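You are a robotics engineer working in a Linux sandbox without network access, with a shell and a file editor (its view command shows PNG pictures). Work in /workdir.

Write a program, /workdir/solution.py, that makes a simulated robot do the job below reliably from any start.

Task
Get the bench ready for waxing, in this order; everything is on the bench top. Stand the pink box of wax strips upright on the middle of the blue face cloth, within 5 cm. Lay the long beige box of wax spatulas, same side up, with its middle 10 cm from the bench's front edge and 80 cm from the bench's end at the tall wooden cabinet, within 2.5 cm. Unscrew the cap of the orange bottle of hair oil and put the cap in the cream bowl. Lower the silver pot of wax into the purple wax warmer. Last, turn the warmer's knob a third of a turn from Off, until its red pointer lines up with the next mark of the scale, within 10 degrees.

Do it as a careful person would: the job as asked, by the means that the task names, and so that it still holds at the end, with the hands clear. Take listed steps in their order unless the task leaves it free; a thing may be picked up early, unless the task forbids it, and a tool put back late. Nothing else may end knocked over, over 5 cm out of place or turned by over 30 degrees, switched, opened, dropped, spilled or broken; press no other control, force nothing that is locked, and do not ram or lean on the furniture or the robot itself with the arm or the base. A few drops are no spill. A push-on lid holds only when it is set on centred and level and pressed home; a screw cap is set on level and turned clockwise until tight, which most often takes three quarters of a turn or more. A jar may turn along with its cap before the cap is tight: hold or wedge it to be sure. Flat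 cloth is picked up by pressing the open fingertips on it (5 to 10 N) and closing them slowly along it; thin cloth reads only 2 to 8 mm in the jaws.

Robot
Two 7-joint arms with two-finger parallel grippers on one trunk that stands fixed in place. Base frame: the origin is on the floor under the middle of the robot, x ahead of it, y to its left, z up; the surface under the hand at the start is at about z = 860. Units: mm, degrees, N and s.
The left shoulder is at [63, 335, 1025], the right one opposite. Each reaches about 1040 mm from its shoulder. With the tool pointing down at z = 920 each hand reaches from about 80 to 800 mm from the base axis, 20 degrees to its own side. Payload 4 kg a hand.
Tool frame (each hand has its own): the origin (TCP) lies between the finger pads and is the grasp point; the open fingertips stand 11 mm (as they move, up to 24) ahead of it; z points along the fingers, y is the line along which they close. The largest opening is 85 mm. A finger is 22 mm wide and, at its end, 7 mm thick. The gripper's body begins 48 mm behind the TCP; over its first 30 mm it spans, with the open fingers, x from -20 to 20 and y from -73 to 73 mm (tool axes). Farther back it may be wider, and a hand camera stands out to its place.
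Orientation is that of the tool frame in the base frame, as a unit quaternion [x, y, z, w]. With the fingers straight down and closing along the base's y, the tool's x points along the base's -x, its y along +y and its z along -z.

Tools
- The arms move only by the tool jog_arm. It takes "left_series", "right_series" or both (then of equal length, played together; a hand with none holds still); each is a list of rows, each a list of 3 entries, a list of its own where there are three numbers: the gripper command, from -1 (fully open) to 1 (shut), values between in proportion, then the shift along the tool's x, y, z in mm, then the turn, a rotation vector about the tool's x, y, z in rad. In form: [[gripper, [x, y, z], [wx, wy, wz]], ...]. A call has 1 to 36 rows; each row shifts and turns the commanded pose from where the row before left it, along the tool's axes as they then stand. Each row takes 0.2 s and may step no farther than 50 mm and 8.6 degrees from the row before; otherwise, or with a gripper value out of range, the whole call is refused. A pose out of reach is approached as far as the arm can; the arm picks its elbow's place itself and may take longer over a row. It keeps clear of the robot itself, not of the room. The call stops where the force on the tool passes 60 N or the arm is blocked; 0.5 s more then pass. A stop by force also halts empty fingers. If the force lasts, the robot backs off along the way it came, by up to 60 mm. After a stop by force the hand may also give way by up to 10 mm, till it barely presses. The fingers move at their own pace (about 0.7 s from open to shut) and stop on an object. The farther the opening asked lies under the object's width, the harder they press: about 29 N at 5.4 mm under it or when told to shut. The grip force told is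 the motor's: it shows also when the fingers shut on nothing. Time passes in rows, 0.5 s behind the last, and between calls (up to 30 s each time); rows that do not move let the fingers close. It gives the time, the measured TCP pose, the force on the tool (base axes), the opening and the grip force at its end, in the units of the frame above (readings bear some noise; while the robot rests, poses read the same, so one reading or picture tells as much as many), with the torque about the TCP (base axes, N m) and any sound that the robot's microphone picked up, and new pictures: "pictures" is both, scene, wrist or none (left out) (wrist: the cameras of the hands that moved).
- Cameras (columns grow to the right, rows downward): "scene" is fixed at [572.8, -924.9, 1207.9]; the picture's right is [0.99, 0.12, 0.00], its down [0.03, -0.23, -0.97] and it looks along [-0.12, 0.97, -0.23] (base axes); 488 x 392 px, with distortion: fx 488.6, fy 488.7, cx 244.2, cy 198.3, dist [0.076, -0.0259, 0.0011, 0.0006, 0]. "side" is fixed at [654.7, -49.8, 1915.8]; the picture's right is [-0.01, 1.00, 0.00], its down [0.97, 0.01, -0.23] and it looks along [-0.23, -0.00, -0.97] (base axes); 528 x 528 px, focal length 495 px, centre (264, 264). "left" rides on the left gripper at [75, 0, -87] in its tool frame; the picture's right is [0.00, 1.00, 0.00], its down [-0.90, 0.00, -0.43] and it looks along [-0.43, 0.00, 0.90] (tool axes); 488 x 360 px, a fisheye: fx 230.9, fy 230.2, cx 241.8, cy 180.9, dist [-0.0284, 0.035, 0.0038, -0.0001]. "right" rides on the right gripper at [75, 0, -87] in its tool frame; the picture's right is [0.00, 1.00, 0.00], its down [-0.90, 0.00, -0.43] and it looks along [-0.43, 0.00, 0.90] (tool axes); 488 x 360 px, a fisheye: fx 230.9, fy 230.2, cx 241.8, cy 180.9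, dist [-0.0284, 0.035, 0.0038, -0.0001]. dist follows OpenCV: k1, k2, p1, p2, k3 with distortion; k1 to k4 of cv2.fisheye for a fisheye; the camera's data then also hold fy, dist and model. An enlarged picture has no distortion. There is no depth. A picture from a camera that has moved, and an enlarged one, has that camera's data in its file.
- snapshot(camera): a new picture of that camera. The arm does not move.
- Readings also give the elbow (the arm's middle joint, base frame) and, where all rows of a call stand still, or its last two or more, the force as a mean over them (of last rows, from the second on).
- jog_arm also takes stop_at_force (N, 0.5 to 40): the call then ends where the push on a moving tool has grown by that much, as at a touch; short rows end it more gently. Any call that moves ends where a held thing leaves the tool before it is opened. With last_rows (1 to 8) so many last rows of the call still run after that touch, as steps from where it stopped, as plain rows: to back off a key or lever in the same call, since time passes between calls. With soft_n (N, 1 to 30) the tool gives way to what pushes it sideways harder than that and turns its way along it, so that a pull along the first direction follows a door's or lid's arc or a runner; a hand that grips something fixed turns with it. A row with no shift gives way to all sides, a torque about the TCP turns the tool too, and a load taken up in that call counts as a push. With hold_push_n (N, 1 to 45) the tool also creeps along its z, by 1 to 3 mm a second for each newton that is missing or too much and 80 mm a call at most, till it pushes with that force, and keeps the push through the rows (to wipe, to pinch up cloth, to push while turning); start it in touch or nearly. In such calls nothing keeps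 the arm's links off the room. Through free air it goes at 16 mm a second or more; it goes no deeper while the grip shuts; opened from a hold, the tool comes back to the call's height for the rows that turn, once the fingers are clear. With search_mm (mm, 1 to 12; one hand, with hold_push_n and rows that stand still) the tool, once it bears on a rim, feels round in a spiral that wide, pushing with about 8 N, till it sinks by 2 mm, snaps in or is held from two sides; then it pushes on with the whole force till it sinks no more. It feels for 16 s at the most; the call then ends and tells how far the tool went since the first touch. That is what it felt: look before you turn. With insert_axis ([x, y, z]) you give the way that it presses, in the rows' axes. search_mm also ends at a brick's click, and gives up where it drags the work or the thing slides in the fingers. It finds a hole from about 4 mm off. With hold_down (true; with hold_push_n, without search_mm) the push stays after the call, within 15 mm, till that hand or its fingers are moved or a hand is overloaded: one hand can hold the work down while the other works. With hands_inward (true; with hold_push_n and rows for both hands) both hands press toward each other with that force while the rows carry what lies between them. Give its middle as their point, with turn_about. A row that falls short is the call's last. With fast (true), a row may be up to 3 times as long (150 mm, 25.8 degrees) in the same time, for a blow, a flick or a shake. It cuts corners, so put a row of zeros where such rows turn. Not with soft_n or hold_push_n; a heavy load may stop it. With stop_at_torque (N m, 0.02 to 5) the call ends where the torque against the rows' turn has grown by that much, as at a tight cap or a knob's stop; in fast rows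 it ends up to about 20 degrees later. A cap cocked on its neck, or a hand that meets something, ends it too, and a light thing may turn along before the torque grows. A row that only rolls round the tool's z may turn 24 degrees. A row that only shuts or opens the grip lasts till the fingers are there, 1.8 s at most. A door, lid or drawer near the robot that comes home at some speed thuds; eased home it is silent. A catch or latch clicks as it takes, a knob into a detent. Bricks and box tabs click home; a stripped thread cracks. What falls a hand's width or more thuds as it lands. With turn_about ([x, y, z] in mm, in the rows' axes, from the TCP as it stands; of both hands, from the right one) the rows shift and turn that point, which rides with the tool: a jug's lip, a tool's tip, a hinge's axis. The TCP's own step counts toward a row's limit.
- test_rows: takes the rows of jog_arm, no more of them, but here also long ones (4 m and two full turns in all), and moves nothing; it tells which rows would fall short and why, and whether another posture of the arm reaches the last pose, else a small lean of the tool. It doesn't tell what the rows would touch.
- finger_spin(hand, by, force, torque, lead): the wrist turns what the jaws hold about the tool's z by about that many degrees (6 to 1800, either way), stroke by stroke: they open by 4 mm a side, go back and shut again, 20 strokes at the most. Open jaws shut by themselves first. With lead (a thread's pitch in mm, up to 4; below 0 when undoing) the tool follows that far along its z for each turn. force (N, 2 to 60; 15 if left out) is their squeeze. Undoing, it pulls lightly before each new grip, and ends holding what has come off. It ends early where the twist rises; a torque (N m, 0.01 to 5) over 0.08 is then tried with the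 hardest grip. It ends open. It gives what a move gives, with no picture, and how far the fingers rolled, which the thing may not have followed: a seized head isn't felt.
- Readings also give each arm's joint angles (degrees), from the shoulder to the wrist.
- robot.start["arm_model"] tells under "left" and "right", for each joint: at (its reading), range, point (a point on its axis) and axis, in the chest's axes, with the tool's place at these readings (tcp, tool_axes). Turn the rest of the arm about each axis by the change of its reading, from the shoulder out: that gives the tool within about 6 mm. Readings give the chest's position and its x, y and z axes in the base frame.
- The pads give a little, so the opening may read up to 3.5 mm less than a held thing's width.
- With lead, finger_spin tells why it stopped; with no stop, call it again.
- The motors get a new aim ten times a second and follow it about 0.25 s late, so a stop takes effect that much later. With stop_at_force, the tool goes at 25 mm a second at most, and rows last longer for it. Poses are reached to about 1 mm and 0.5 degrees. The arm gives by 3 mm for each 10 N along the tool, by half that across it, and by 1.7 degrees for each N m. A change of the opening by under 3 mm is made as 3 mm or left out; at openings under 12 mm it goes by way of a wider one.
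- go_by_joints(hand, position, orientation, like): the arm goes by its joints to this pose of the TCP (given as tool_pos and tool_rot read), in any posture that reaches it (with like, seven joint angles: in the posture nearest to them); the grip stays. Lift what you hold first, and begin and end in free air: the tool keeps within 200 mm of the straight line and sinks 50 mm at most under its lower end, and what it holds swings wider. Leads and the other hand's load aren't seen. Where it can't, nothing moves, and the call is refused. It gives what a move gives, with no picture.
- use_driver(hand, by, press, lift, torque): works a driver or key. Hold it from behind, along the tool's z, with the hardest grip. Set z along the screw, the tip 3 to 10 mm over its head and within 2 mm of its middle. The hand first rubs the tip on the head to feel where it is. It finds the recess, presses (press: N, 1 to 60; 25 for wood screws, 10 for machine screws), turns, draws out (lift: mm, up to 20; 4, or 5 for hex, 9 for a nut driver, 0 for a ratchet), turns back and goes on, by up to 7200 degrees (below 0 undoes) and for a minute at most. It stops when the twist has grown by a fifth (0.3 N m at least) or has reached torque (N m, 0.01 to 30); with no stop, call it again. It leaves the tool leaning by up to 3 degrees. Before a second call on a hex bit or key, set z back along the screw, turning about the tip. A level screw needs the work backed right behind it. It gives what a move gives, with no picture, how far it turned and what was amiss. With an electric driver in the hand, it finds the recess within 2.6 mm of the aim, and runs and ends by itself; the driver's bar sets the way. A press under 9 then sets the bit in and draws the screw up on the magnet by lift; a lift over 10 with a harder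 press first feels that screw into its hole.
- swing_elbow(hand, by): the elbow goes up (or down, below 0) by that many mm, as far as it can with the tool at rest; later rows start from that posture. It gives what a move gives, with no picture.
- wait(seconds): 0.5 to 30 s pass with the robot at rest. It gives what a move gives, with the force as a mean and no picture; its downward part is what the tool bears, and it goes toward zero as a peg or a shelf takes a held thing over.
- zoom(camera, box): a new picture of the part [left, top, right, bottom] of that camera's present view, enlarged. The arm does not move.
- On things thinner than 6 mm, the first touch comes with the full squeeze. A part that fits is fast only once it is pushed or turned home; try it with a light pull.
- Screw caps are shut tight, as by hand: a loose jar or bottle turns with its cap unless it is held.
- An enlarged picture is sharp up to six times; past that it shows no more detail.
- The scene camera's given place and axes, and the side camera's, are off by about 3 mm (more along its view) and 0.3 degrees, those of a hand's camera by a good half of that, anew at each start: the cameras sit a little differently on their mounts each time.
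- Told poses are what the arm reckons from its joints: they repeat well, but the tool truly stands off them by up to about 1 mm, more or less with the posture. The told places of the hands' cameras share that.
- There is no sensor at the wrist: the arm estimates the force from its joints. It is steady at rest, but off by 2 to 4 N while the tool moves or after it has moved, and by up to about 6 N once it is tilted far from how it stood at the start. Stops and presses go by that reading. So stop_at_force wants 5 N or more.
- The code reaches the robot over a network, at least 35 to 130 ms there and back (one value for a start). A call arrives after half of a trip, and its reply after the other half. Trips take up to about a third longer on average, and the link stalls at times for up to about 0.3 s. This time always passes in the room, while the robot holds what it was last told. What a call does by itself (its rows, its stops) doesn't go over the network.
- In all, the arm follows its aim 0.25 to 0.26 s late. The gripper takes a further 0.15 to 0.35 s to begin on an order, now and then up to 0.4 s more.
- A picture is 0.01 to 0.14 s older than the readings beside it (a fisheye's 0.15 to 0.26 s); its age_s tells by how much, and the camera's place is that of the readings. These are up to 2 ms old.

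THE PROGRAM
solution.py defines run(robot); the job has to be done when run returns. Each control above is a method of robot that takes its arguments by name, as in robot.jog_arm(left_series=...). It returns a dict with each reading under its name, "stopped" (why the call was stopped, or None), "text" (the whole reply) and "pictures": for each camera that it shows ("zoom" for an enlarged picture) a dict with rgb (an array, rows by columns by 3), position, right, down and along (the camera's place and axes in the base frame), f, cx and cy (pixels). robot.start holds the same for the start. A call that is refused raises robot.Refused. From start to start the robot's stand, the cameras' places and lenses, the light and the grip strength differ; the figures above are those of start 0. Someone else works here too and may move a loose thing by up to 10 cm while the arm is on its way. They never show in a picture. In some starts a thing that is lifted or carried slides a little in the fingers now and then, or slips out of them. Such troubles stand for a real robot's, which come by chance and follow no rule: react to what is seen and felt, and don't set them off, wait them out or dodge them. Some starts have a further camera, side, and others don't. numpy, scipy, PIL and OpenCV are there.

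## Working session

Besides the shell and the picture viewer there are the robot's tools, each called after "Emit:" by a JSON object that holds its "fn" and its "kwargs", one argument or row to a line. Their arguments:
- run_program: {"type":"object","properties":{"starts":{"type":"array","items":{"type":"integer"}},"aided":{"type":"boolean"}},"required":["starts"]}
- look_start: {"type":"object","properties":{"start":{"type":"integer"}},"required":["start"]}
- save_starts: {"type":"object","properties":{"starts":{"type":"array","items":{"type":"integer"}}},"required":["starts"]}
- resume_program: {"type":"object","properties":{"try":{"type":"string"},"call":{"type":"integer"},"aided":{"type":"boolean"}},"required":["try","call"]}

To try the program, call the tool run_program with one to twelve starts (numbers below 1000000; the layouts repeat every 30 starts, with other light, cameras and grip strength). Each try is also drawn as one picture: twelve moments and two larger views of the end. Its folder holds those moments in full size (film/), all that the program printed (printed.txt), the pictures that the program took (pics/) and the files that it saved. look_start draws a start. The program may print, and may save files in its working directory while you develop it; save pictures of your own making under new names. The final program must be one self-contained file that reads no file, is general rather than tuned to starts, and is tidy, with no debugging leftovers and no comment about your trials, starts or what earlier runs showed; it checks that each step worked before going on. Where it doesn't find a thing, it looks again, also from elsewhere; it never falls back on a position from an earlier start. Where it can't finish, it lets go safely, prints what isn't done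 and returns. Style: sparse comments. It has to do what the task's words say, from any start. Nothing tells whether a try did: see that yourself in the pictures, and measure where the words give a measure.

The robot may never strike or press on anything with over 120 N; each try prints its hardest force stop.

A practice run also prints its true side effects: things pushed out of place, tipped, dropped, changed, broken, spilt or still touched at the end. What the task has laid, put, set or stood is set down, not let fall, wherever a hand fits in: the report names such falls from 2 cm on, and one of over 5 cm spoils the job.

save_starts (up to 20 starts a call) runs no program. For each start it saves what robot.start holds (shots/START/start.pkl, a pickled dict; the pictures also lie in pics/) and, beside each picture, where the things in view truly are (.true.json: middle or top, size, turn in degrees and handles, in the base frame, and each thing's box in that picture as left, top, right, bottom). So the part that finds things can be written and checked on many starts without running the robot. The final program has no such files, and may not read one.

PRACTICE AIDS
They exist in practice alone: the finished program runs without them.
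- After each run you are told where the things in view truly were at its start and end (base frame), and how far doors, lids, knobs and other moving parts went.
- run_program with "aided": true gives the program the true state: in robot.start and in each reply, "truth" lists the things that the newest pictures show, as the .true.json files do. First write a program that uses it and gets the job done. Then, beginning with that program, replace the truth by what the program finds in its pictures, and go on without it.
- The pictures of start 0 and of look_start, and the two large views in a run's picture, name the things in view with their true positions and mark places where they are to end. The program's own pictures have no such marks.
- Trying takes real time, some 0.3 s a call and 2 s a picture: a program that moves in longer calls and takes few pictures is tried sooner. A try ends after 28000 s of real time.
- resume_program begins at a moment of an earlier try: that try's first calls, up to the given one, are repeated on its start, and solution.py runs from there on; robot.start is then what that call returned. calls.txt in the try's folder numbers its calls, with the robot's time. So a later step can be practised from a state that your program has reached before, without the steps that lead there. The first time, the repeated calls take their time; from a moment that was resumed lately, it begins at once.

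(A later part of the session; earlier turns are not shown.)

View /workdir/dev/end.png

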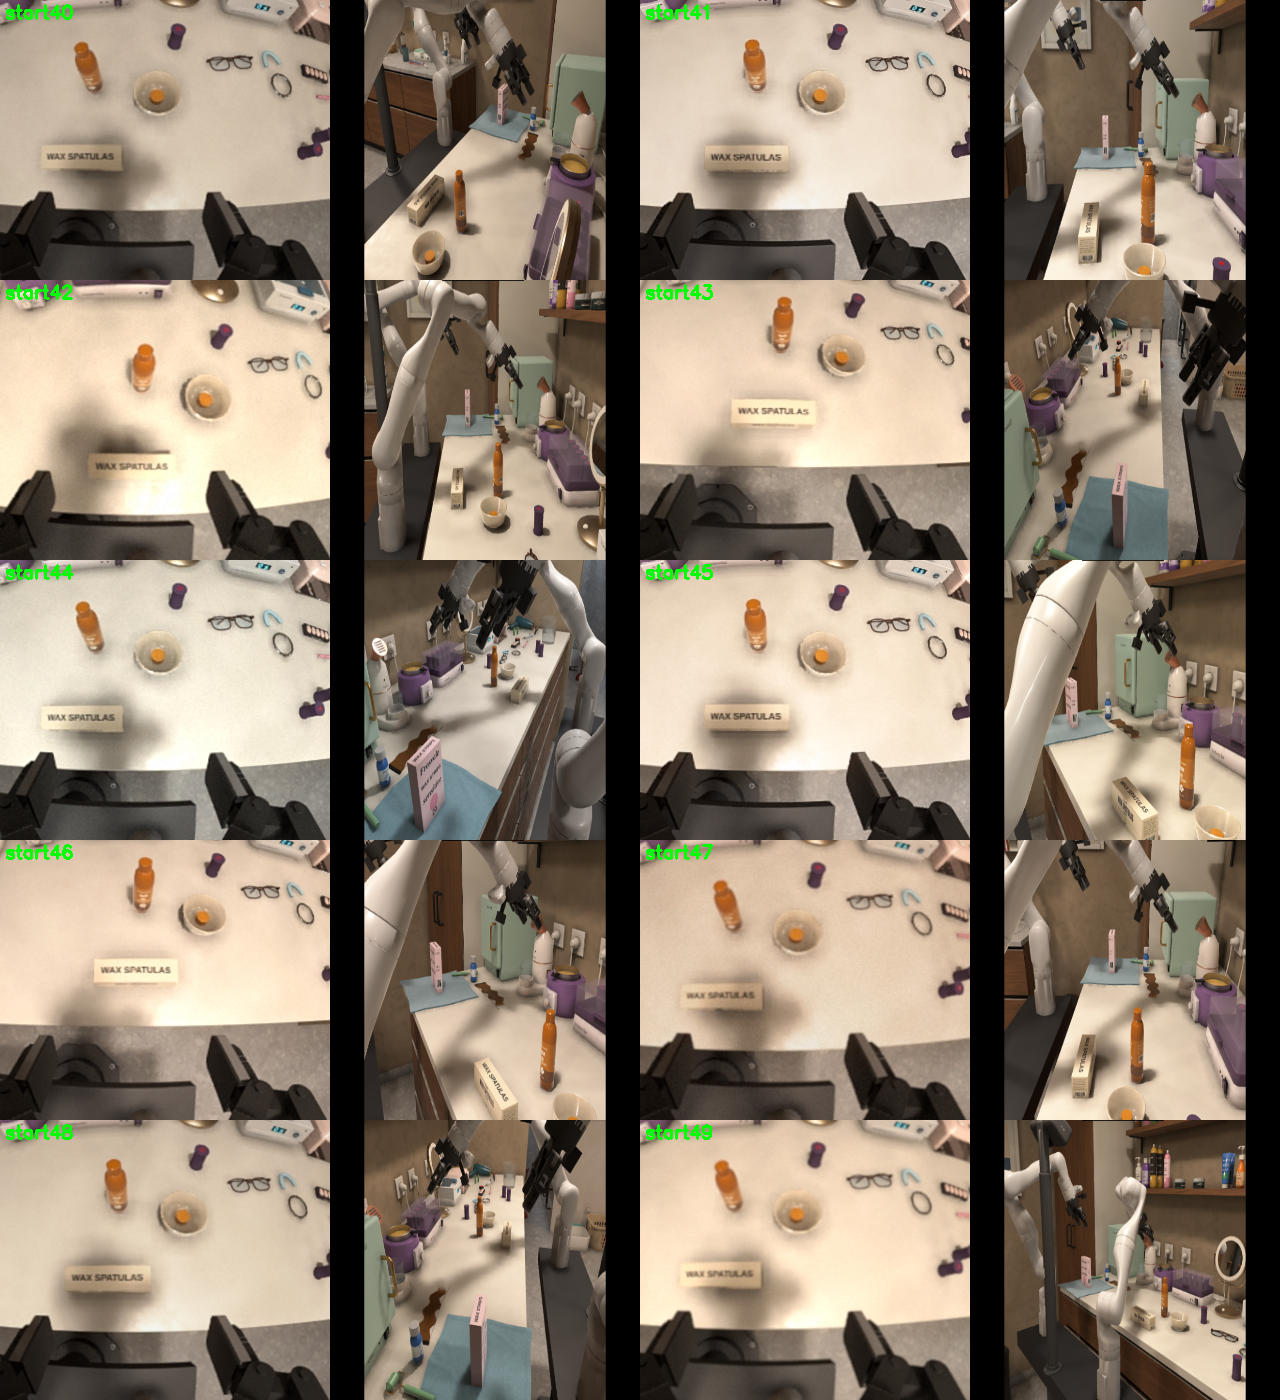

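Emit:
{"fn": "run_program", "kwargs": {
  "starts": [50,51,52,53,54,55,56,57,58,59,1061,7322]
}}

```text
start 50: the program ran to its end; ended at 285 s after 169 calls; force stops 0; side effects: none; picture: runs/015_start50/film.png
truly, at the start (base frame, mm): wax strips box middle [390.0, 120.0, 935.0], turned -90.0 degrees; face cloth middle [411.0, 399.0, 863.0], its own corners [[256.0, 558.0, 863.0], [253.0, 255.0, 863.0], [557.0, 247.0, 863.0], [559.0, 549.0, 866.0]], 100% lying open; wax spatulas box middle [430.0, -70.0, 885.0], turned -90.0 degrees; grooming bench front top [395.0, -420.0, 860.0], turned -90.0 degrees; hair oil bottle middle [530.0, -270.0, 940.0], turned -90.0 degrees; wax pot middle [582.0, 50.0, 889.0], turned -90.0 degrees; wax warmer top [850.0, 10.0, 920.0], turned -90.0 degrees; wax warmer dial middle [757.0, 10.0, 895.0], turned to 0.0 degrees (shut 0.0, open 240.0); hair oil bottle cap middle [530.0, -270.0, 1015.0], turned -90.0 degrees; lather bowl middle [500.0, -400.0, 883.0], turned -90.0 degrees; hair piece middle [622.0, 237.0, 863.0], its own corners [[585.0, 358.0, 863.0], [591.0, 117.0, 863.0], [651.0, 116.0, 864.0], [646.0, 357.0, 863.0]], 100% lying open; eye serum bottle cap middle [600.0, 400.0, 945.0], turned -90.0 degrees; heated hair roller middle [650.0, -450.0, 891.0], turned -90.0 degrees
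truly, at the end (base frame, mm): wax strips box middle [409.0, 399.0, 940.0], turned -90.0 degrees; face cloth middle [411.0, 399.0, 863.0], its own corners [[256.0, 558.0, 863.0], [253.0, 255.0, 863.0], [557.0, 247.0, 863.0], [559.0, 549.0, 866.0]], 100% lying open; wax spatulas box middle [370.0, -256.0, 885.0], turned -90.0 degrees; grooming bench front top [395.0, -420.0, 860.0], turned -90.0 degrees; hair oil bottle middle [530.0, -270.0, 940.0], turned -90.0 degrees; wax pot middle [833.0, 10.0, 949.0], turned -87.0 degrees; wax warmer top [850.0, 11.0, 920.0], turned -91.0 degrees; wax warmer dial middle [757.0, 13.0, 895.0], turned to 120.2 degrees (shut 0.0, open 240.0); steam nozzle middle [838.0, 190.0, 1079.0], turned to -0.0 degrees (shut 0.0, open 40.0); wax warmer middle [847.0, 11.0, 911.0], turned -91.0 degrees; steamer water tank middle [778.0, 189.0, 927.0], turned -90.0 degrees; face steamer switch middle [870.0, 138.0, 925.0], turned to -8.0 degrees (shut -8.0, open 8.0); heated hair roller middle [880.0, -140.0, 938.0], turned -90.0 degrees; face steamer middle [835.0, 190.0, 957.0], turned -90.0 degrees; roller set lid middle [849.0, -225.0, 971.0], turned to -0.0 degrees (shut 0.0, open 85.0); heated hair roller middle [880.0, -182.0, 938.0], turned -90.0 degrees
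truly, parts that move: wax warmer dial turns from 0 (shut) to 240 (open) degrees: 0 at the start, 0 to 120.2 on the way, 120.2 at the end; beauty fridge door turns from 0 (shut) to 110 (open) degrees: 0 at the start, 0 to 0 on the way, 0 at the end; face roller stone turns from 0 (shut) to 360 (open) degrees: 7.1 at the start, 7.1 to 7.1 on the way, 7.1 at the end; beauty fridge switch turns from -8 (shut) to 8 (open) degrees: -8 at the start, -8 to -8 on the way, -8 at the end; roller set switch turns from -8 (shut) to 8 (open) degrees: -8 at the start, -8 to -8 on the way, -8 at the end; left glasses arm turns from 0 (shut) to 88 (open) degrees: -0 at the start, -0 to -0 on the way, -0 at the end; right glasses arm turns from 0 (shut) to 88 (open) degrees: -0 at the start, -0 to -0 on the way, -0 at the end; make-up mirror head turns from 0 (shut) to 180 (open) degrees: 12 at the start, 12 to 12 on the way, 12 at the end
The bench is ready.

start 51: the program ran to its end; ended at 292 s after 168 calls; force stops 0; side effects: none; picture: runs/015_start51/film.png
truly, at the start (base frame, mm): wax strips box middle [390.0, 170.0, 935.0], turned -90.0 degrees; face cloth middle [411.0, 449.0, 863.0], its own corners [[256.0, 608.0, 863.0], [253.0, 305.0, 863.0], [557.0, 297.0, 863.0], [559.0, 599.0, 866.0]], 100% lying open; wax spatulas box middle [430.0, -20.0, 885.0], turned -90.0 degrees; grooming bench front top [395.0, -370.0, 860.0], turned -90.0 degrees; hair oil bottle middle [530.0, -220.0, 940.0], turned -90.0 degrees; wax pot middle [582.0, 100.0, 889.0], turned -90.0 degrees; wax warmer top [850.0, 60.0, 920.0], turned -90.0 degrees; wax warmer dial middle [757.0, 60.0, 895.0], turned to 0.0 degrees (shut 0.0, open 240.0); hair oil bottle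 cap middle [530.0, -220.0, 1015.0], turned -90.0 degrees; hair piece middle [622.0, 287.0, 863.0], its own corners [[585.0, 408.0, 863.0], [591.0, 167.0, 863.0], [651.0, 166.0, 864.0], [646.0, 407.0, 863.0]], 100% lying open; eye serum bottle cap middle [600.0, 450.0, 945.0], turned -90.0 degrees; eye serum bottle middle [600.0, 450.0, 905.0], turned -90.0 degrees; lather bowl middle [500.0, -350.0, 883.0], turned -90.0 degrees; beauty fridge door middle [712.0, 474.0, 1031.0], turned to 0.0 degrees (shut 0.0, open 110.0); steam nozzle middle [838.0, 240.0, 1079.0], turned to -0.0 degrees (shut 0.0, open 40.0); steamer water tank middle [778.0, 239.0, 927.0], turned -90.0 degrees
truly, at the end (base frame, mm): wax strips box middle [412.0, 450.0, 940.0], turned -90.0 degrees; face cloth middle [411.0, 449.0, 863.0], its own corners [[256.0, 608.0, 863.0], [253.0, 305.0, 863.0], [557.0, 297.0, 863.0], [559.0, 599.0, 866.0]], 100% lying open; wax spatulas box middle [372.0, -208.0, 885.0], turned -90.0 degrees; grooming bench front top [395.0, -370.0, 860.0], turned -90.0 degrees; hair oil bottle middle [531.0, -220.0, 940.0], turned -90.0 degrees; wax pot middle [834.0, 64.0, 949.0], turned -93.0 degrees; wax warmer top [850.0, 61.0, 920.0], turned -91.0 degrees; wax warmer dial middle [756.0, 63.0, 895.0], turned to 119.2 degrees (shut 0.0, open 240.0); steam nozzle middle [838.0, 240.0, 1079.0], turned to -0.0 degrees (shut 0.0, open 40.0); wax warmer middle [847.0, 61.0, 911.0], turned -91.0 degrees; steamer water tank middle [778.0, 239.0, 927.0], turned -90.0 degrees; face steamer switch middle [870.0, 188.0, 925.0], turned to -8.0 degrees (shut -8.0, open 8.0); heated hair roller middle [880.0, -90.0, 938.0], turned -90.0 degrees; face steamer middle [835.0, 240.0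, 957.0], turned -90.0 degrees; roller set lid middle [849.0, -175.0, 971.0], turned to -0.0 degrees (shut 0.0, open 85.0); heated hair roller middle [880.0, -132.0, 938.0], turned -90.0 degrees
truly, parts that move: wax warmer dial turns from 0 (shut) to 240 (open) degrees: 0 at the start, 0 to 119.2 on the way, 119.2 at the end; beauty fridge door turns from 0 (shut) to 110 (open) degrees: 0 at the start, 0 to 0 on the way, 0 at the end; steam nozzle turns from 0 (shut) to 40 (open) degrees: -0 at the start, -0 to -0 on the way, -0 at the end; face roller stone turns from 0 (shut) to 360 (open) degrees: 7.1 at the start, 7.1 to 7.1 on the way, 7.1 at the end; left top bench drawer slides from 0 (shut) to 360 (open) mm: 0 at the start, 0 to 0 on the way, 0 at the end; beauty fridge switch turns from -8 (shut) to 8 (open) degrees: -8 at the start, -8 to -8 on the way, -8 at the end; roller set switch turns from -8 (shut) to 8 (open) degrees: -8 at the start, -8 to -8 on the way, -8 at the end; middle top bench drawer slides from 0 (shut) to 360 (open) mm: 0 at the start, 0 to 0 on the way, 0 at the end
Trying again: the pot slid in the fingers
The bench is ready.

start 52: the program ran to its end; ended at 274 s after 153 calls; force stops 0; side effects: none; picture: runs/015_start52/film.png
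truly, at the start (base frame, mm): wax strips box middle [390.0, 120.0, 935.0], turned -90.0 degrees; face cloth middle [411.0, 399.0, 863.0], its own corners [[256.0, 558.0, 863.0], [253.0, 255.0, 863.0], [557.0, 247.0, 863.0], [559.0, 549.0, 866.0]], 100% lying open; wax spatulas box middle [430.0, -70.0, 885.0], turned -90.0 degrees; grooming bench front top [395.0, -420.0, 860.0], turned -90.0 degrees; hair oil bottle middle [530.0, -270.0, 940.0], turned -90.0 degrees; wax pot middle [582.0, 50.0, 889.0], turned -90.0 degrees; wax warmer top [850.0, 10.0, 920.0], turned -90.0 degrees; wax warmer dial middle [757.0, 10.0, 895.0], turned to 0.0 degrees (shut 0.0, open 240.0); hair oil bottle cap middle [530.0, -270.0, 1015.0], turned -90.0 degrees; lather bowl middle [500.0, -400.0, 883.0], turned -90.0 degrees; heated hair roller middle [650.0, -450.0, 891.0], turned -90.0 degrees; hair piece middle [622.0, 237.0, 863.0], its own corners [[585.0, 358.0, 863.0], [591.0, 117.0, 863.0], [651.0, 116.0, 864.0], [646.0, 357.0, 863.0]], 100% lying open; eye serum bottle cap middle [600.0, 400.0, 945.0], turned -90.0 degrees
truly, at the end (base frame, mm): wax strips box middle [408.0, 401.0, 940.0], turned -90.0 degrees; face cloth middle [411.0, 399.0, 863.0], its own corners [[256.0, 558.0, 863.0], [253.0, 255.0, 863.0], [557.0, 247.0, 863.0], [559.0, 549.0, 866.0]], 100% lying open; wax spatulas box middle [370.0, -252.0, 885.0], turned -91.0 degrees; grooming bench front top [395.0, -420.0, 860.0], turned -90.0 degrees; hair oil bottle middle [529.0, -270.0, 940.0], turned -90.0 degrees; wax pot middle [831.0, 10.0, 949.0], turned -86.0 degrees; wax warmer top [850.0, 10.0, 920.0], turned -91.0 degrees; wax warmer dial middle [757.0, 11.0, 895.0], turned to 119.5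 degrees (shut 0.0, open 240.0); steam nozzle middle [838.0, 190.0, 1079.0], turned to -0.0 degrees (shut 0.0, open 40.0); wax warmer middle [847.0, 10.0, 911.0], turned -91.0 degrees; steamer water tank middle [778.0, 189.0, 927.0], turned -90.0 degrees; face steamer switch middle [870.0, 138.0, 925.0], turned to -8.0 degrees (shut -8.0, open 8.0); heated hair roller middle [880.0, -140.0, 938.0], turned -90.0 degrees; face steamer middle [835.0, 190.0, 957.0], turned -90.0 degrees; roller set lid middle [849.0, -225.0, 971.0], turned to -0.0 degrees (shut 0.0, open 85.0); heated hair roller middle [880.0, -182.0, 938.0], turned -90.0 degrees
truly, parts that move: wax warmer dial turns from 0 (shut) to 240 (open) degrees: 0 at the start, 0 to 119.5 on the way, 119.5 at the end; beauty fridge door turns from 0 (shut) to 110 (open) degrees: 0 at the start, 0 to 0 on the way, 0 at the end; face roller stone turns from 0 (shut) to 360 (open) degrees: 7.1 at the start, 7.1 to 7.1 on the way, 7.1 at the end; beauty fridge switch turns from -8 (shut) to 8 (open) degrees: -8 at the start, -8 to -8 on the way, -8 at the end; roller set switch turns from -8 (shut) to 8 (open) degrees: -8 at the start, -8 to -8 on the way, -8 at the end; left glasses arm turns from 0 (shut) to 88 (open) degrees: -0 at the start, -0 to -0 on the way, -0 at the end; right glasses arm turns from 0 (shut) to 88 (open) degrees: -0 at the start, -0 to -0 on the way, -0 at the end; make-up mirror head turns from 0 (shut) to 180 (open) degrees: 12 at the start, 12 to 12 on the way, 12 at the end
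The bench is ready.

start 53: the program ran to its end; ended at 277 s after 160 calls; force stops 0; side effects: none; picture: runs/015_start53/film.png
truly, at the start (base frame, mm): wax strips box middle [390.0, 170.0, 935.0], turned -90.0 degrees; face cloth middle [411.0, 449.0, 863.0], its own corners [[256.0, 608.0, 863.0], [253.0, 305.0, 863.0], [557.0, 297.0, 863.0], [559.0, 599.0, 866.0]], 100% lying open; wax spatulas box middle [430.0, -20.0, 885.0], turned -90.0 degrees; grooming bench front top [395.0, -370.0, 860.0], turned -90.0 degrees; hair oil bottle middle [530.0, -220.0, 940.0], turned -90.0 degrees; wax pot middle [582.0, 100.0, 889.0], turned -90.0 degrees; wax warmer top [850.0, 60.0, 920.0], turned -90.0 degrees; wax warmer dial middle [757.0, 60.0, 895.0], turned to 0.0 degrees (shut 0.0, open 240.0); hair oil bottle cap middle [530.0, -220.0, 1015.0], turned -90.0 degrees; lather bowl middle [500.0, -350.0, 883.0], turned -90.0 degrees
truly, at the end (base frame, mm): wax strips box middle [408.0, 452.0, 940.0], turned -90.0 degrees; face cloth middle [411.0, 449.0, 863.0], its own corners [[256.0, 608.0, 863.0], [253.0, 305.0, 863.0], [557.0, 297.0, 863.0], [559.0, 599.0, 866.0]], 100% lying open; wax spatulas box middle [371.0, -209.0, 885.0], turned -90.0 degrees; grooming bench front top [395.0, -370.0, 860.0], turned -90.0 degrees; hair oil bottle middle [530.0, -220.0, 940.0], turned -90.0 degrees; wax pot middle [834.0, 61.0, 949.0], turned -83.0 degrees; wax warmer top [851.0, 61.0, 920.0], turned -91.0 degrees; wax warmer dial middle [758.0, 62.0, 895.0], turned to 119.4 degrees (shut 0.0, open 240.0); steam nozzle middle [838.0, 240.0, 1079.0], turned to -0.0 degrees (shut 0.0, open 40.0); wax warmer middle [848.0, 61.0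, 911.0], turned -91.0 degrees; steamer water tank middle [778.0, 239.0, 927.0], turned -90.0 degrees; face steamer switch middle [870.0, 188.0, 925.0], turned to -8.0 degrees (shut -8.0, open 8.0); heated hair roller middle [880.0, -90.0, 938.0], turned -90.0 degrees; face steamer middle [835.0, 240.0, 957.0], turned -90.0 degrees; roller set lid middle [849.0, -175.0, 971.0], turned to -0.0 degrees (shut 0.0, open 85.0); hair piece middle [622.0, 287.0, 863.0], its own corners [[585.0, 408.0, 863.0], [591.0, 167.0, 863.0], [651.0, 166.0, 864.0], [646.0, 407.0, 863.0]], 100% lying open
truly, parts that move: wax warmer dial turns from 0 (shut) to 240 (open) degrees: 0 at the start, 0 to 119.4 on the way, 119.4 at the end; beauty fridge door turns from 0 (shut) to 110 (open) degrees: 0 at the start, 0 to 0 on the way, 0 at the end; face roller stone turns from 0 (shut) to 360 (open) degrees: 7.1 at the start, 7 to 7.1 on the way, 7 at the end; beauty fridge switch turns from -8 (shut) to 8 (open) degrees: -8 at the start, -8 to -8 on the way, -8 at the end; roller set switch turns from -8 (shut) to 8 (open) degrees: -8 at the start, -8 to -8 on the way, -8 at the end; roller set lid turns from 0 (shut) to 85 (open) degrees: -0 at the start, -0 to -0 on the way, -0 at the end; make-up mirror head turns from 0 (shut) to 180 (open) degrees: 12 at the start, 12 to 12 on the way, 12 at the end; make-up mirror light button slides from 0 (shut) to 3 (open) mm: -0 at the start, -0 to -0 on the way, -0 at the end
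Trying again: the box of wax spatulas has moved
The bench is ready.

start 54: the program ran to its end; ended at 302 s after 167 calls; force stops 0; side effects: none; picture: runs/015_start54/film.png
truly, at the start (base frame, mm): wax strips box middle [390.0, 120.0, 935.0], turned -90.0 degrees; face cloth middle [411.0, 399.0, 863.0], its own corners [[256.0, 558.0, 863.0], [253.0, 255.0, 863.0], [557.0, 247.0, 863.0], [559.0, 549.0, 866.0]], 100% lying open; wax spatulas box middle [430.0, -70.0, 885.0], turned -90.0 degrees; grooming bench front top [395.0, -420.0, 860.0], turned -90.0 degrees; hair oil bottle middle [530.0, -270.0, 940.0], turned -90.0 degrees; wax pot middle [582.0, 50.0, 889.0], turned -90.0 degrees; wax warmer top [850.0, 10.0, 920.0], turned -90.0 degrees; wax warmer dial middle [757.0, 10.0, 895.0], turned to 0.0 degrees (shut 0.0, open 240.0); hair oil bottle cap middle [530.0, -270.0, 1015.0], turned -90.0 degrees; lather bowl middle [500.0, -400.0, 883.0], turned -90.0 degrees; hair piece middle [622.0, 237.0, 863.0], its own corners [[585.0, 358.0, 863.0], [591.0, 117.0, 863.0], [651.0, 116.0, 864.0], [646.0, 357.0, 863.0]], 100% lying open; heated hair roller middle [650.0, -450.0, 891.0], turned -90.0 degrees; eye serum bottle cap middle [600.0, 400.0, 945.0], turned -90.0 degrees
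truly, at the end (base frame, mm): wax strips box middle [410.0, 401.0, 940.0], turned -90.0 degrees; face cloth middle [411.0, 399.0, 863.0], its own corners [[256.0, 558.0, 863.0], [253.0, 255.0, 863.0], [557.0, 247.0, 863.0], [559.0, 549.0, 866.0]], 100% lying open; wax spatulas box middle [371.0, -250.0, 885.0], turned -90.0 degrees; grooming bench front top [395.0, -420.0, 860.0], turned -90.0 degrees; hair oil bottle middle [529.0, -270.0, 940.0], turned -90.0 degrees; wax pot middle [832.0, 9.0, 949.0], turned -82.0 degrees; wax warmer top [848.0, 10.0, 920.0], turned -90.0 degrees; wax warmer dial middle [755.0, 10.0, 895.0], turned to 118.5 degrees (shut 0.0, open 240.0); steam nozzle middle [838.0, 190.0, 1079.0], turned to -0.0 degrees (shut 0.0, open 40.0); wax warmer middle [845.0, 10.0, 911.0], turned -90.0 degrees; steamer water tank middle [778.0, 189.0, 927.0], turned -90.0 degrees; face steamer switch middle [870.0, 138.0, 925.0], turned to -8.0 degrees (shut -8.0, open 8.0); heated hair roller middle [880.0, -140.0, 938.0], turned -90.0 degrees; face steamer middle [835.0, 190.0, 957.0], turned -90.0 degrees; roller set lid middle [849.0, -225.0, 971.0], turned to -0.0 degrees (shut 0.0, open 85.0); heated hair roller middle [880.0, -182.0, 938.0], turned -90.0 degrees
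truly, parts that move: wax warmer dial turns from 0 (shut) to 240 (open) degrees: 0 at the start, 0 to 118.7 on the way, 118.5 at the end; beauty fridge door turns from 0 (shut) to 110 (open) degrees: 0 at the start, 0 to 0 on the way, 0 at the end; face roller stone turns from 0 (shut) to 360 (open) degrees: 7.1 at the start, 7 to 7.1 on the way, 7 at the end; beauty fridge switch turns from -8 (shut) to 8 (open) degrees: -8 at the start, -8 to -8 on the way, -8 at the end; roller set switch turns from -8 (shut) to 8 (open) degrees: -8 at the start, -8 to -8 on the way, -8 at the end; left glasses arm turns from 0 (shut) to 88 (open) degrees: -0 at the start, -0 to -0 on the way, -0 at the end; right glasses arm turns from 0 (shut) to 88 (open) degrees: -0 at the start, -0 to -0 on the way, -0 at the end; make-up mirror head turns from 0 (shut) to 180 (open) degrees: 12 at the start, 12 to 12 on the way, 12 at the end
The bench is ready.

start 55: the program ran to its end; ended at 293 s after 151 calls; force stops 0; side effects: none; picture: runs/015_start55/film.png
truly, at the start (base frame, mm): wax strips box middle [390.0, 170.0, 935.0], turned -90.0 degrees; face cloth middle [411.0, 449.0, 863.0], its own corners [[256.0, 608.0, 863.0], [253.0, 305.0, 863.0], [557.0, 297.0, 863.0], [559.0, 599.0, 866.0]], 100% lying open; wax spatulas box middle [430.0, -20.0, 885.0], turned -90.0 degrees; grooming bench front top [395.0, -370.0, 860.0], turned -90.0 degrees; hair oil bottle middle [530.0, -220.0, 940.0], turned -90.0 degrees; wax pot middle [582.0, 100.0, 889.0], turned -90.0 degrees; wax warmer top [850.0, 60.0, 920.0], turned -90.0 degrees; wax warmer dial middle [757.0, 60.0, 895.0], turned to 0.0 degrees (shut 0.0, open 240.0); hair oil bottle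 cap middle [530.0, -220.0, 1015.0], turned -90.0 degrees; lather bowl middle [500.0, -350.0, 883.0], turned -90.0 degrees; heated hair roller middle [650.0, -400.0, 891.0], turned -90.0 degrees; hair piece middle [622.0, 287.0, 863.0], its own corners [[585.0, 408.0, 863.0], [591.0, 167.0, 863.0], [651.0, 166.0, 864.0], [646.0, 407.0, 863.0]], 100% lying open; roller set switch middle [770.0, -263.0, 883.0], turned to -8.0 degrees (shut -8.0, open 8.0)
truly, at the end (base frame, mm): wax strips box middle [410.0, 451.0, 940.0], turned -90.0 degrees; face cloth middle [411.0, 449.0, 863.0], its own corners [[256.0, 608.0, 863.0], [253.0, 305.0, 863.0], [557.0, 297.0, 863.0], [559.0, 599.0, 866.0]], 100% lying open; wax spatulas box middle [371.0, -206.0, 885.0], turned -90.0 degrees; grooming bench front top [395.0, -370.0, 860.0], turned -90.0 degrees; hair oil bottle middle [530.0, -220.0, 940.0], turned -90.0 degrees; wax pot middle [832.0, 60.0, 949.0], turned -85.0 degrees; wax warmer top [851.0, 62.0, 920.0], turned -91.0 degrees; wax warmer dial middle [757.0, 63.0, 895.0], turned to 119.9 degrees (shut 0.0, open 240.0); steam nozzle middle [838.0, 240.0, 1079.0], turned to -0.0 degrees (shut 0.0, open 40.0); wax warmer middle [848.0, 62.0, 911.0], turned -91.0 degrees; steamer water tank middle [778.0, 239.0, 927.0], turned -90.0 degrees; face steamer switch middle [870.0, 188.0, 925.0], turned to -8.0 degrees (shut -8.0, open 8.0); heated hair roller middle [880.0, -90.0, 938.0], turned -90.0 degrees; face steamer middle [835.0, 240.0, 957.0], turned -90.0 degrees; roller set lid middle [849.0, -175.0, 971.0], turned to -0.0 degrees (shut 0.0, open 85.0); heated hair roller middle [880.0, -132.0, 938.0], turned -90.0 degrees
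truly, parts that move: wax warmer dial turns from 0 (shut) to 240 (open) degrees: 0 at the start, 0 to 119.9 on the way, 119.9 at the end; roller set switch turns from -8 (shut) to 8 (open) degrees: -8 at the start, -8 to -8 on the way, -8 at the end; beauty fridge door turns from 0 (shut) to 110 (open) degrees: 0 at the start, 0 to 0 on the way, 0 at the end; face roller stone turns from 0 (shut) to 360 (open) degrees: 7.1 at the start, 7 to 7.1 on the way, 7 at the end; beauty fridge switch turns from -8 (shut) to 8 (open) degrees: -8 at the start, -8 to -8 on the way, -8 at the end; right glasses arm turns from 0 (shut) to 88 (open) degrees: -0 at the start, -0 to -0 on the way, -0 at the end; make-up mirror head turns from 0 (shut) to 180 (open) degrees: 12 at the start, 12 to 12 on the way, 12 at the end; roller set lid turns from 0 (shut) to 85 (open) degrees: -0 at the start, -0 to -0 on the way, -0 at the end
The bench is ready.

start 56: the program ran to its end; ended at 310 s after 185 calls; force stops 0; side effects: none; picture: runs/015_start56/film.png
truly, at the start (base frame, mm): wax strips box middle [390.0, 120.0, 935.0], turned -90.0 degrees; face cloth middle [411.0, 399.0, 863.0], its own corners [[256.0, 558.0, 863.0], [253.0, 255.0, 863.0], [557.0, 247.0, 863.0], [559.0, 549.0, 866.0]], 100% lying open; wax spatulas box middle [430.0, -70.0, 885.0], turned -90.0 degrees; grooming bench front top [395.0, -420.0, 860.0], turned -90.0 degrees; hair oil bottle middle [530.0, -270.0, 940.0], turned -90.0 degrees; wax pot middle [582.0, 50.0, 889.0], turned -90.0 degrees; wax warmer top [850.0, 10.0, 920.0], turned -90.0 degrees; wax warmer dial middle [757.0, 10.0, 895.0], turned to 0.0 degrees (shut 0.0, open 240.0); hair oil bottle cap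 middle [530.0, -270.0, 1015.0], turned -90.0 degrees; hair piece middle [622.0, 237.0, 863.0], its own corners [[585.0, 358.0, 863.0], [591.0, 117.0, 863.0], [651.0, 116.0, 864.0], [646.0, 357.0, 863.0]], 100% lying open; eye serum bottle cap middle [600.0, 400.0, 945.0], turned -90.0 degrees; lather bowl middle [500.0, -400.0, 883.0], turned -90.0 degrees
truly, at the end (base frame, mm): wax strips box middle [411.0, 400.0, 940.0], turned -90.0 degrees; face cloth middle [411.0, 399.0, 863.0], its own corners [[256.0, 558.0, 863.0], [253.0, 255.0, 863.0], [557.0, 247.0, 863.0], [559.0, 549.0, 866.0]], 100% lying open; wax spatulas box middle [370.0, -252.0, 885.0], turned -90.0 degrees; grooming bench front top [395.0, -420.0, 860.0], turned -90.0 degrees; hair oil bottle middle [531.0, -270.0, 940.0], turned -90.0 degrees; wax pot middle [830.0, 7.0, 949.0], turned -83.0 degrees; wax warmer top [850.0, 11.0, 920.0], turned -91.0 degrees; wax warmer dial middle [757.0, 13.0, 895.0], turned to 119.7 degrees (shut 0.0, open 240.0); steam nozzle middle [838.0, 190.0, 1079.0], turned to -0.0 degrees (shut 0.0, open 40.0); wax warmer middle [847.0, 12.0, 911.0], turned -91.0 degrees; steamer water tank middle [778.0, 189.0, 927.0], turned -90.0 degrees; face steamer switch middle [870.0, 138.0, 925.0], turned to -8.0 degrees (shut -8.0, open 8.0); heated hair roller middle [880.0, -140.0, 938.0], turned -90.0 degrees; face steamer middle [835.0, 190.0, 957.0], turned -90.0 degrees; roller set lid middle [849.0, -225.0, 971.0], turned to -0.0 degrees (shut 0.0, open 85.0); heated hair roller middle [880.0, -182.0, 938.0], turned -90.0 degrees
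truly, parts that move: wax warmer dial turns from 0 (shut) to 240 (open) degrees: 0 at the start, 0 to 119.7 on the way, 119.7 at the end; beauty fridge door turns from 0 (shut) to 110 (open) degrees: 0 at the start, 0 to 0 on the way, 0 at the end; face roller stone turns from 0 (shut) to 360 (open) degrees: 7.1 at the start, 7 to 7.1 on the way, 7 at the end; beauty fridge switch turns from -8 (shut) to 8 (open) degrees: -8 at the start, -8 to -8 on the way, -8 at the end; roller set switch turns from -8 (shut) to 8 (open) degrees: -8 at the start, -8 to -8 on the way, -8 at the end; left glasses arm turns from 0 (shut) to 88 (open) degrees: -0 at the start, -0 to -0 on the way, -0 at the end; right glasses arm turns from 0 (shut) to 88 (open) degrees: -0 at the start, -0 to -0 on the way, -0 at the end; make-up mirror head turns from 0 (shut) to 180 (open) degrees: 12 at the start, 12 to 12 on the way, 12 at the end
Trying again: the pot slid in the fingers
The bench is ready.

start 57: the program ran to its end; ended at 261 s after 150 calls; force stops 0; side effects: none; picture: runs/015_start57/film.png
truly, at the start (base frame, mm): wax strips box middle [390.0, 170.0, 935.0], turned -90.0 degrees; face cloth middle [411.0, 449.0, 863.0], its own corners [[256.0, 608.0, 863.0], [253.0, 305.0, 863.0], [557.0, 297.0, 863.0], [559.0, 599.0, 866.0]], 100% lying open; wax spatulas box middle [430.0, -20.0, 885.0], turned -90.0 degrees; grooming bench front top [395.0, -370.0, 860.0], turned -90.0 degrees; hair oil bottle middle [530.0, -220.0, 940.0], turned -90.0 degrees; wax pot middle [582.0, 100.0, 889.0], turned -90.0 degrees; wax warmer top [850.0, 60.0, 920.0], turned -90.0 degrees; wax warmer dial middle [757.0, 60.0, 895.0], turned to 0.0 degrees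 (shut 0.0, open 240.0); hair oil bottle cap middle [530.0, -220.0, 1015.0], turned -90.0 degrees; hair piece middle [622.0, 287.0, 863.0], its own corners [[585.0, 408.0, 863.0], [591.0, 167.0, 863.0], [651.0, 166.0, 864.0], [646.0, 407.0, 863.0]], 100% lying open; eye serum bottle cap middle [600.0, 450.0, 945.0], turned -90.0 degrees; eye serum bottle middle [600.0, 450.0, 905.0], turned -90.0 degrees; lather bowl middle [500.0, -350.0, 883.0], turned -90.0 degrees; beauty fridge door middle [712.0, 474.0, 1031.0], turned to 0.0 degrees (shut 0.0, open 110.0); steam nozzle middle [838.0, 240.0, 1079.0], turned to -0.0 degrees (shut 0.0, open 40.0); steamer water tank middle [778.0, 239.0, 927.0], turned -90.0 degrees
truly, at the end (base frame, mm): wax strips box middle [412.0, 450.0, 940.0], turned -90.0 degrees; face cloth middle [411.0, 449.0, 863.0], its own corners [[256.0, 608.0, 863.0], [253.0, 305.0, 863.0], [557.0, 297.0, 863.0], [559.0, 599.0, 866.0]], 100% lying open; wax spatulas box middle [370.0, -202.0, 885.0], turned -90.0 degrees; grooming bench front top [395.0, -370.0, 860.0], turned -90.0 degrees; hair oil bottle middle [530.0, -220.0, 940.0], turned -90.0 degrees; wax pot middle [834.0, 61.0, 949.0], turned -81.0 degrees; wax warmer top [850.0, 61.0, 920.0], turned -91.0 degrees; wax warmer dial middle [757.0, 63.0, 895.0], turned to 118.6 degrees (shut 0.0, open 240.0); steam nozzle middle [838.0, 240.0, 1079.0], turned to -0.0 degrees (shut 0.0, open 40.0); wax warmer middle [847.0, 61.0, 911.0], turned -91.0 degrees; steamer water tank middle [778.0, 239.0, 927.0], turned -90.0 degrees; face steamer switch middle [870.0, 188.0, 925.0], turned to -8.0 degrees (shut -8.0, open 8.0); heated hair roller middle [880.0, -90.0, 938.0], turned -90.0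 degrees; face steamer middle [835.0, 240.0, 957.0], turned -90.0 degrees; roller set lid middle [849.0, -175.0, 971.0], turned to -0.0 degrees (shut 0.0, open 85.0); heated hair roller middle [880.0, -132.0, 938.0], turned -90.0 degrees
truly, parts that move: wax warmer dial turns from 0 (shut) to 240 (open) degrees: 0 at the start, 0 to 118.6 on the way, 118.6 at the end; beauty fridge door turns from 0 (shut) to 110 (open) degrees: 0 at the start, 0 to 0 on the way, 0 at the end; steam nozzle turns from 0 (shut) to 40 (open) degrees: -0 at the start, -0 to -0 on the way, -0 at the end; face roller stone turns from 0 (shut) to 360 (open) degrees: 7.1 at the start, 7 to 7.1 on the way, 7 at the end; beauty fridge switch turns from -8 (shut) to 8 (open) degrees: -8 at the start, -8 to -8 on the way, -8 at the end; roller set switch turns from -8 (shut) to 8 (open) degrees: -8 at the start, -8 to -8 on the way, -8 at the end; left glasses arm turns from 0 (shut) to 88 (open) degrees: -0 at the start, -0 to -0 on the way, -0 at the end; right glasses arm turns from 0 (shut) to 88 (open) degrees: -0 at the start, -0 to -0 on the way, -0 at the end
The bench is ready.

start 58: the program ran to its end; ended at 264 s after 148 calls; force stops 0; side effects: none; picture: runs/015_start58/film.png
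truly, at the start (base frame, mm): wax strips box middle [390.0, 120.0, 935.0], turned -90.0 degrees; face cloth middle [411.0, 399.0, 863.0], its own corners [[256.0, 558.0, 863.0], [253.0, 255.0, 863.0], [557.0, 247.0, 863.0], [559.0, 549.0, 866.0]], 100% lying open; wax spatulas box middle [430.0, -70.0, 885.0], turned -90.0 degrees; grooming bench front top [395.0, -420.0, 860.0], turned -90.0 degrees; hair oil bottle middle [530.0, -270.0, 940.0], turned -90.0 degrees; wax pot middle [582.0, 50.0, 889.0], turned -90.0 degrees; wax warmer top [850.0, 10.0, 920.0], turned -90.0 degrees; wax warmer dial middle [757.0, 10.0, 895.0], turned to 0.0 degrees (shut 0.0, open 240.0); hair oil bottle cap middle [530.0, -270.0, 1015.0], turned -90.0 degrees; lather bowl middle [500.0, -400.0, 883.0], turned -90.0 degrees; hair piece middle [622.0, 237.0, 863.0], its own corners [[585.0, 358.0, 863.0], [591.0, 117.0, 863.0], [651.0, 116.0, 864.0], [646.0, 357.0, 863.0]], 100% lying open; eye serum bottle cap middle [600.0, 400.0, 945.0], turned -90.0 degrees
truly, at the end (base frame, mm): wax strips box middle [411.0, 398.0, 940.0], turned -91.0 degrees; face cloth middle [411.0, 399.0, 863.0], its own corners [[256.0, 558.0, 863.0], [253.0, 255.0, 863.0], [557.0, 247.0, 863.0], [559.0, 549.0, 866.0]], 100% lying open; wax spatulas box middle [370.0, -254.0, 885.0], turned -90.0 degrees; grooming bench front top [395.0, -420.0, 860.0], turned -90.0 degrees; hair oil bottle middle [529.0, -270.0, 940.0], turned -90.0 degrees; wax pot middle [835.0, 10.0, 949.0], turned -84.0 degrees; wax warmer top [850.0, 11.0, 920.0], turned -91.0 degrees; wax warmer dial middle [756.0, 12.0, 895.0], turned to 119.7 degrees (shut 0.0, open 240.0); steam nozzle middle [838.0, 190.0, 1079.0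], turned to -0.0 degrees (shut 0.0, open 40.0); wax warmer middle [847.0, 11.0, 911.0], turned -91.0 degrees; steamer water tank middle [778.0, 189.0, 927.0], turned -90.0 degrees; face steamer switch middle [870.0, 138.0, 925.0], turned to -8.0 degrees (shut -8.0, open 8.0); heated hair roller middle [880.0, -140.0, 938.0], turned -90.0 degrees; face steamer middle [835.0, 190.0, 957.0], turned -90.0 degrees; roller set lid middle [849.0, -225.0, 971.0], turned to -0.0 degrees (shut 0.0, open 85.0); heated hair roller middle [880.0, -182.0, 938.0], turned -90.0 degrees
truly, parts that move: wax warmer dial turns from 0 (shut) to 240 (open) degrees: 0 at the start, 0 to 119.7 on the way, 119.7 at the end; beauty fridge door turns from 0 (shut) to 110 (open) degrees: 0 at the start, 0 to 0 on the way, 0 at the end; face roller stone turns from 0 (shut) to 360 (open) degrees: 7.1 at the start, 7.1 to 7.1 on the way, 7.1 at the end; beauty fridge switch turns from -8 (shut) to 8 (open) degrees: -8 at the start, -8 to -8 on the way, -8 at the end; roller set switch turns from -8 (shut) to 8 (open) degrees: -8 at the start, -8 to -8 on the way, -8 at the end; left glasses arm turns from 0 (shut) to 88 (open) degrees: -0 at the start, -0 to -0 on the way, -0 at the end; right glasses arm turns from 0 (shut) to 88 (open) degrees: -0 at the start, -0 to -0 on the way, -0 at the end; make-up mirror head turns from 0 (shut) to 180 (open) degrees: 12 at the start, 12 to 12 on the way, 12 at the end
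The bench is ready.

start 59: the program ran to its end; ended at 264 s after 148 calls; force stops 0; side effects: none; picture: runs/015_start59/film.png
truly, at the start (base frame, mm): wax strips box middle [390.0, 120.0, 935.0], turned -90.0 degrees; face cloth middle [411.0, 399.0, 863.0], its own corners [[256.0, 558.0, 863.0], [253.0, 255.0, 863.0], [557.0, 247.0, 863.0], [559.0, 549.0, 866.0]], 100% lying open; wax spatulas box middle [430.0, -70.0, 885.0], turned -90.0 degrees; grooming bench front top [395.0, -420.0, 860.0], turned -90.0 degrees; hair oil bottle middle [530.0, -270.0, 940.0], turned -90.0 degrees; wax pot middle [582.0, 50.0, 889.0], turned -90.0 degrees; wax warmer top [850.0, 10.0, 920.0], turned -90.0 degrees; wax warmer dial middle [757.0, 10.0, 895.0], turned to 0.0 degrees (shut 0.0, open 240.0); hair oil bottle cap middle [530.0, -270.0, 1015.0], turned -90.0 degrees; hair piece middle [622.0, 237.0, 863.0], its own corners [[585.0, 358.0, 863.0], [591.0, 117.0, 863.0], [651.0, 116.0, 864.0], [646.0, 357.0, 863.0]], 100% lying open; lather bowl middle [500.0, -400.0, 883.0], turned -90.0 degrees; eye serum bottle cap middle [600.0, 400.0, 945.0], turned -90.0 degrees
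truly, at the end (base frame, mm): wax strips box middle [410.0, 400.0, 940.0], turned -90.0 degrees; face cloth middle [411.0, 399.0, 863.0], its own corners [[256.0, 558.0, 863.0], [253.0, 255.0, 863.0], [557.0, 247.0, 863.0], [559.0, 549.0, 866.0]], 100% lying open; wax spatulas box middle [370.0, -255.0, 885.0], turned -90.0 degrees; grooming bench front top [395.0, -420.0, 860.0], turned -90.0 degrees; hair oil bottle middle [531.0, -270.0, 940.0], turned -90.0 degrees; wax pot middle [830.0, 9.0, 949.0], turned -85.0 degrees; wax warmer top [849.0, 12.0, 920.0], turned -91.0 degrees; wax warmer dial middle [756.0, 14.0, 895.0], turned to 119.8 degrees (shut 0.0, open 240.0); steam nozzle middle [838.0, 190.0, 1079.0], turned to -0.0 degrees (shut 0.0, open 40.0); wax warmer middle [846.0, 12.0, 911.0], turned -91.0 degrees; steamer water tank middle [778.0, 189.0, 927.0], turned -90.0 degrees; face steamer switch middle [870.0, 138.0, 925.0], turned to -8.0 degrees (shut -8.0, open 8.0); heated hair roller middle [880.0, -140.0, 938.0], turned -90.0 degrees; face steamer middle [835.0, 190.0, 957.0], turned -90.0 degrees; roller set lid middle [849.0, -225.0, 971.0], turned to -0.0 degrees (shut 0.0, open 85.0); heated hair roller middle [880.0, -182.0, 938.0], turned -90.0 degrees
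truly, parts that move: wax warmer dial turns from 0 (shut) to 240 (open) degrees: 0 at the start, 0 to 119.8 on the way, 119.8 at the end; beauty fridge door turns from 0 (shut) to 110 (open) degrees: 0 at the start, 0 to 0 on the way, 0 at the end; face roller stone turns from 0 (shut) to 360 (open) degrees: 7.1 at the start, 7 to 7.1 on the way, 7 at the end; beauty fridge switch turns from -8 (shut) to 8 (open) degrees: -8 at the start, -8 to -8 on the way, -8 at the end; roller set switch turns from -8 (shut) to 8 (open) degrees: -8 at the start, -8 to -8 on the way, -8 at the end; left glasses arm turns from 0 (shut) to 88 (open) degrees: -0 at the start, -0 to -0 on the way, -0 at the end; make-up mirror head turns from 0 (shut) to 180 (open) degrees: 12 at the start, 12 to 12 on the way, 12 at the end; roller set lid turns from 0 (shut) to 85 (open) degrees: -0 at the start, -0 to -0 on the way, -0 at the end
The bench is ready.

start 1061: the program ran to its end; ended at 273 s after 148 calls; force stops 0; side effects: none; picture: runs/015_start1061/film.png
truly, at the start (base frame, mm): wax strips box middle [390.0, 120.0, 935.0], turned -90.0 degrees; face cloth middle [411.0, 399.0, 863.0], its own corners [[256.0, 558.0, 863.0], [253.0, 255.0, 863.0], [557.0, 247.0, 863.0], [559.0, 549.0, 866.0]], 100% lying open; wax spatulas box middle [430.0, -70.0, 885.0], turned -90.0 degrees; grooming bench front top [395.0, -420.0, 860.0], turned -90.0 degrees; hair oil bottle middle [530.0, -270.0, 940.0], turned -90.0 degrees; wax pot middle [582.0, 50.0, 889.0], turned -90.0 degrees; wax warmer top [850.0, 10.0, 920.0], turned -90.0 degrees; wax warmer dial middle [757.0, 10.0, 895.0], turned to 0.0 degrees (shut 0.0, open 240.0); hair oil bottle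 cap middle [530.0, -270.0, 1015.0], turned -90.0 degrees; lather bowl middle [500.0, -400.0, 883.0], turned -90.0 degrees; hair piece middle [622.0, 237.0, 863.0], its own corners [[585.0, 358.0, 863.0], [591.0, 117.0, 863.0], [651.0, 116.0, 864.0], [646.0, 357.0, 863.0]], 100% lying open; eye serum bottle cap middle [600.0, 400.0, 945.0], turned -90.0 degrees; heated hair roller middle [650.0, -450.0, 891.0], turned -90.0 degrees
truly, at the end (base frame, mm): wax strips box middle [414.0, 402.0, 940.0], turned -90.0 degrees; face cloth middle [411.0, 399.0, 863.0], its own corners [[256.0, 558.0, 863.0], [253.0, 255.0, 863.0], [557.0, 247.0, 863.0], [559.0, 549.0, 866.0]], 100% lying open; wax spatulas box middle [369.0, -254.0, 885.0], turned -90.0 degrees; grooming bench front top [395.0, -420.0, 860.0], turned -90.0 degrees; hair oil bottle middle [530.0, -270.0, 940.0], turned -90.0 degrees; wax pot middle [831.0, 9.0, 949.0], turned -85.0 degrees; wax warmer top [849.0, 10.0, 920.0], turned -90.0 degrees; wax warmer dial middle [756.0, 11.0, 895.0], turned to 119.0 degrees (shut 0.0, open 240.0); steam nozzle middle [838.0, 190.0, 1079.0], turned to -0.0 degrees (shut 0.0, open 40.0); wax warmer middle [846.0, 10.0, 911.0], turned -90.0 degrees; steamer water tank middle [778.0, 189.0, 927.0], turned -90.0 degrees; face steamer switch middle [870.0, 138.0, 925.0], turned to -8.0 degrees (shut -8.0, open 8.0); heated hair roller middle [880.0, -140.0, 938.0], turned -90.0 degrees; face steamer middle [835.0, 190.0, 957.0], turned -90.0 degrees; roller set lid middle [849.0, -225.0, 971.0], turned to -0.0 degrees (shut 0.0, open 85.0); heated hair roller middle [880.0, -182.0, 938.0], turned -90.0 degrees
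truly, parts that move: wax warmer dial turns from 0 (shut) to 240 (open) degrees: 0 at the start, 0 to 119 on the way, 119 at the end; beauty fridge door turns from 0 (shut) to 110 (open) degrees: 0 at the start, 0 to 0 on the way, 0 at the end; face roller stone turns from 0 (shut) to 360 (open) degrees: 7.1 at the start, 7.1 to 7.1 on the way, 7.1 at the end; beauty fridge switch turns from -8 (shut) to 8 (open) degrees: -8 at the start, -8 to -8 on the way, -8 at the end; roller set switch turns from -8 (shut) to 8 (open) degrees: -8 at the start, -8 to -8 on the way, -8 at the end; make-up mirror head turns from 0 (shut) to 180 (open) degrees: 12 at the start, 12 to 12 on the way, 12 at the end; roller set lid turns from 0 (shut) to 85 (open) degrees: -0 at the start, -0 to -0 on the way, -0 at the end; left glasses arm turns from 0 (shut) to 88 (open) degrees: -0 at the start, -0 to -0 on the way, -0 at the end
The bench is ready.

start 7322: the program ran to its end; ended at 269 s after 148 calls; force stops 0; side effects: none; picture: runs/015_start7322/film.png
truly, at the start (base frame, mm): wax strips box middle [390.0, 170.0, 935.0], turned -90.0 degrees; face cloth middle [411.0, 449.0, 863.0], its own corners [[256.0, 608.0, 863.0], [253.0, 305.0, 863.0], [557.0, 297.0, 863.0], [559.0, 599.0, 866.0]], 100% lying open; wax spatulas box middle [430.0, -20.0, 885.0], turned -90.0 degrees; grooming bench front top [395.0, -370.0, 860.0], turned -90.0 degrees; hair oil bottle middle [530.0, -220.0, 940.0], turned -90.0 degrees; wax pot middle [582.0, 100.0, 889.0], turned -90.0 degrees; wax warmer top [850.0, 60.0, 920.0], turned -90.0 degrees; wax warmer dial middle [757.0, 60.0, 895.0], turned to 0.0 degrees (shut 0.0, open 240.0); hair oil bottle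 cap middle [530.0, -220.0, 1015.0], turned -90.0 degrees; hair piece middle [622.0, 287.0, 863.0], its own corners [[585.0, 408.0, 863.0], [591.0, 167.0, 863.0], [651.0, 166.0, 864.0], [646.0, 407.0, 863.0]], 100% lying open; lather bowl middle [500.0, -350.0, 883.0], turned -90.0 degrees; eye serum bottle cap middle [600.0, 450.0, 945.0], turned -90.0 degrees; eye serum bottle middle [600.0, 450.0, 905.0], turned -90.0 degrees; steam nozzle middle [838.0, 240.0, 1079.0], turned to -0.0 degrees (shut 0.0, open 40.0); steamer water tank middle [778.0, 239.0, 927.0], turned -90.0 degrees; beauty fridge door middle [712.0, 474.0, 1031.0], turned to 0.0 degrees (shut 0.0, open 110.0)
truly, at the end (base frame, mm): wax strips box middle [411.0, 453.0, 940.0], turned -90.0 degrees; face cloth middle [411.0, 449.0, 863.0], its own corners [[256.0, 608.0, 863.0], [253.0, 305.0, 863.0], [557.0, 297.0, 863.0], [559.0, 599.0, 866.0]], 100% lying open; wax spatulas box middle [371.0, -206.0, 885.0], turned -90.0 degrees; grooming bench front top [395.0, -370.0, 860.0], turned -90.0 degrees; hair oil bottle middle [530.0, -220.0, 940.0], turned -90.0 degrees; wax pot middle [833.0, 60.0, 949.0], turned -85.0 degrees; wax warmer top [851.0, 61.0, 920.0], turned -90.0 degrees; wax warmer dial middle [757.0, 62.0, 895.0], turned to 119.7 degrees (shut 0.0, open 240.0); steam nozzle middle [838.0, 240.0, 1079.0], turned to -0.0 degrees (shut 0.0, open 40.0); wax warmer middle [848.0, 61.0, 911.0], turned -90.0 degrees; steamer water tank middle [778.0, 239.0, 927.0], turned -90.0 degrees; face steamer switch middle [870.0, 188.0, 925.0], turned to -8.0 degrees (shut -8.0, open 8.0); heated hair roller middle [880.0, -90.0, 938.0], turned -90.0 degrees; face steamer middle [835.0, 240.0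, 957.0], turned -90.0 degrees; roller set lid middle [849.0, -175.0, 971.0], turned to -0.0 degrees (shut 0.0, open 85.0); heated hair roller middle [880.0, -132.0, 938.0], turned -90.0 degrees
truly, parts that move: wax warmer dial turns from 0 (shut) to 240 (open) degrees: 0 at the start, 0 to 119.7 on the way, 119.7 at the end; steam nozzle turns from 0 (shut) to 40 (open) degrees: -0 at the start, -0 to -0 on the way, -0 at the end; beauty fridge door turns from 0 (shut) to 110 (open) degrees: 0 at the start, 0 to 0 on the way, 0 at the end; face roller stone turns from 0 (shut) to 360 (open) degrees: 7.1 at the start, 7 to 7.1 on the way, 7 at the end; left top bench drawer slides from 0 (shut) to 360 (open) mm: 0 at the start, 0 to 0 on the way, 0 at the end; beauty fridge switch turns from -8 (shut) to 8 (open) degrees: -8 at the start, -8 to -8 on the way, -8 at the end; roller set switch turns from -8 (shut) to 8 (open) degrees: -8 at the start, -8 to -8 on the way, -8 at the end; make-up mirror head turns from 0 (shut) to 180 (open) degrees: 12 at the start, 12 to 12 on the way, 12 at the end
The bench is ready.
```

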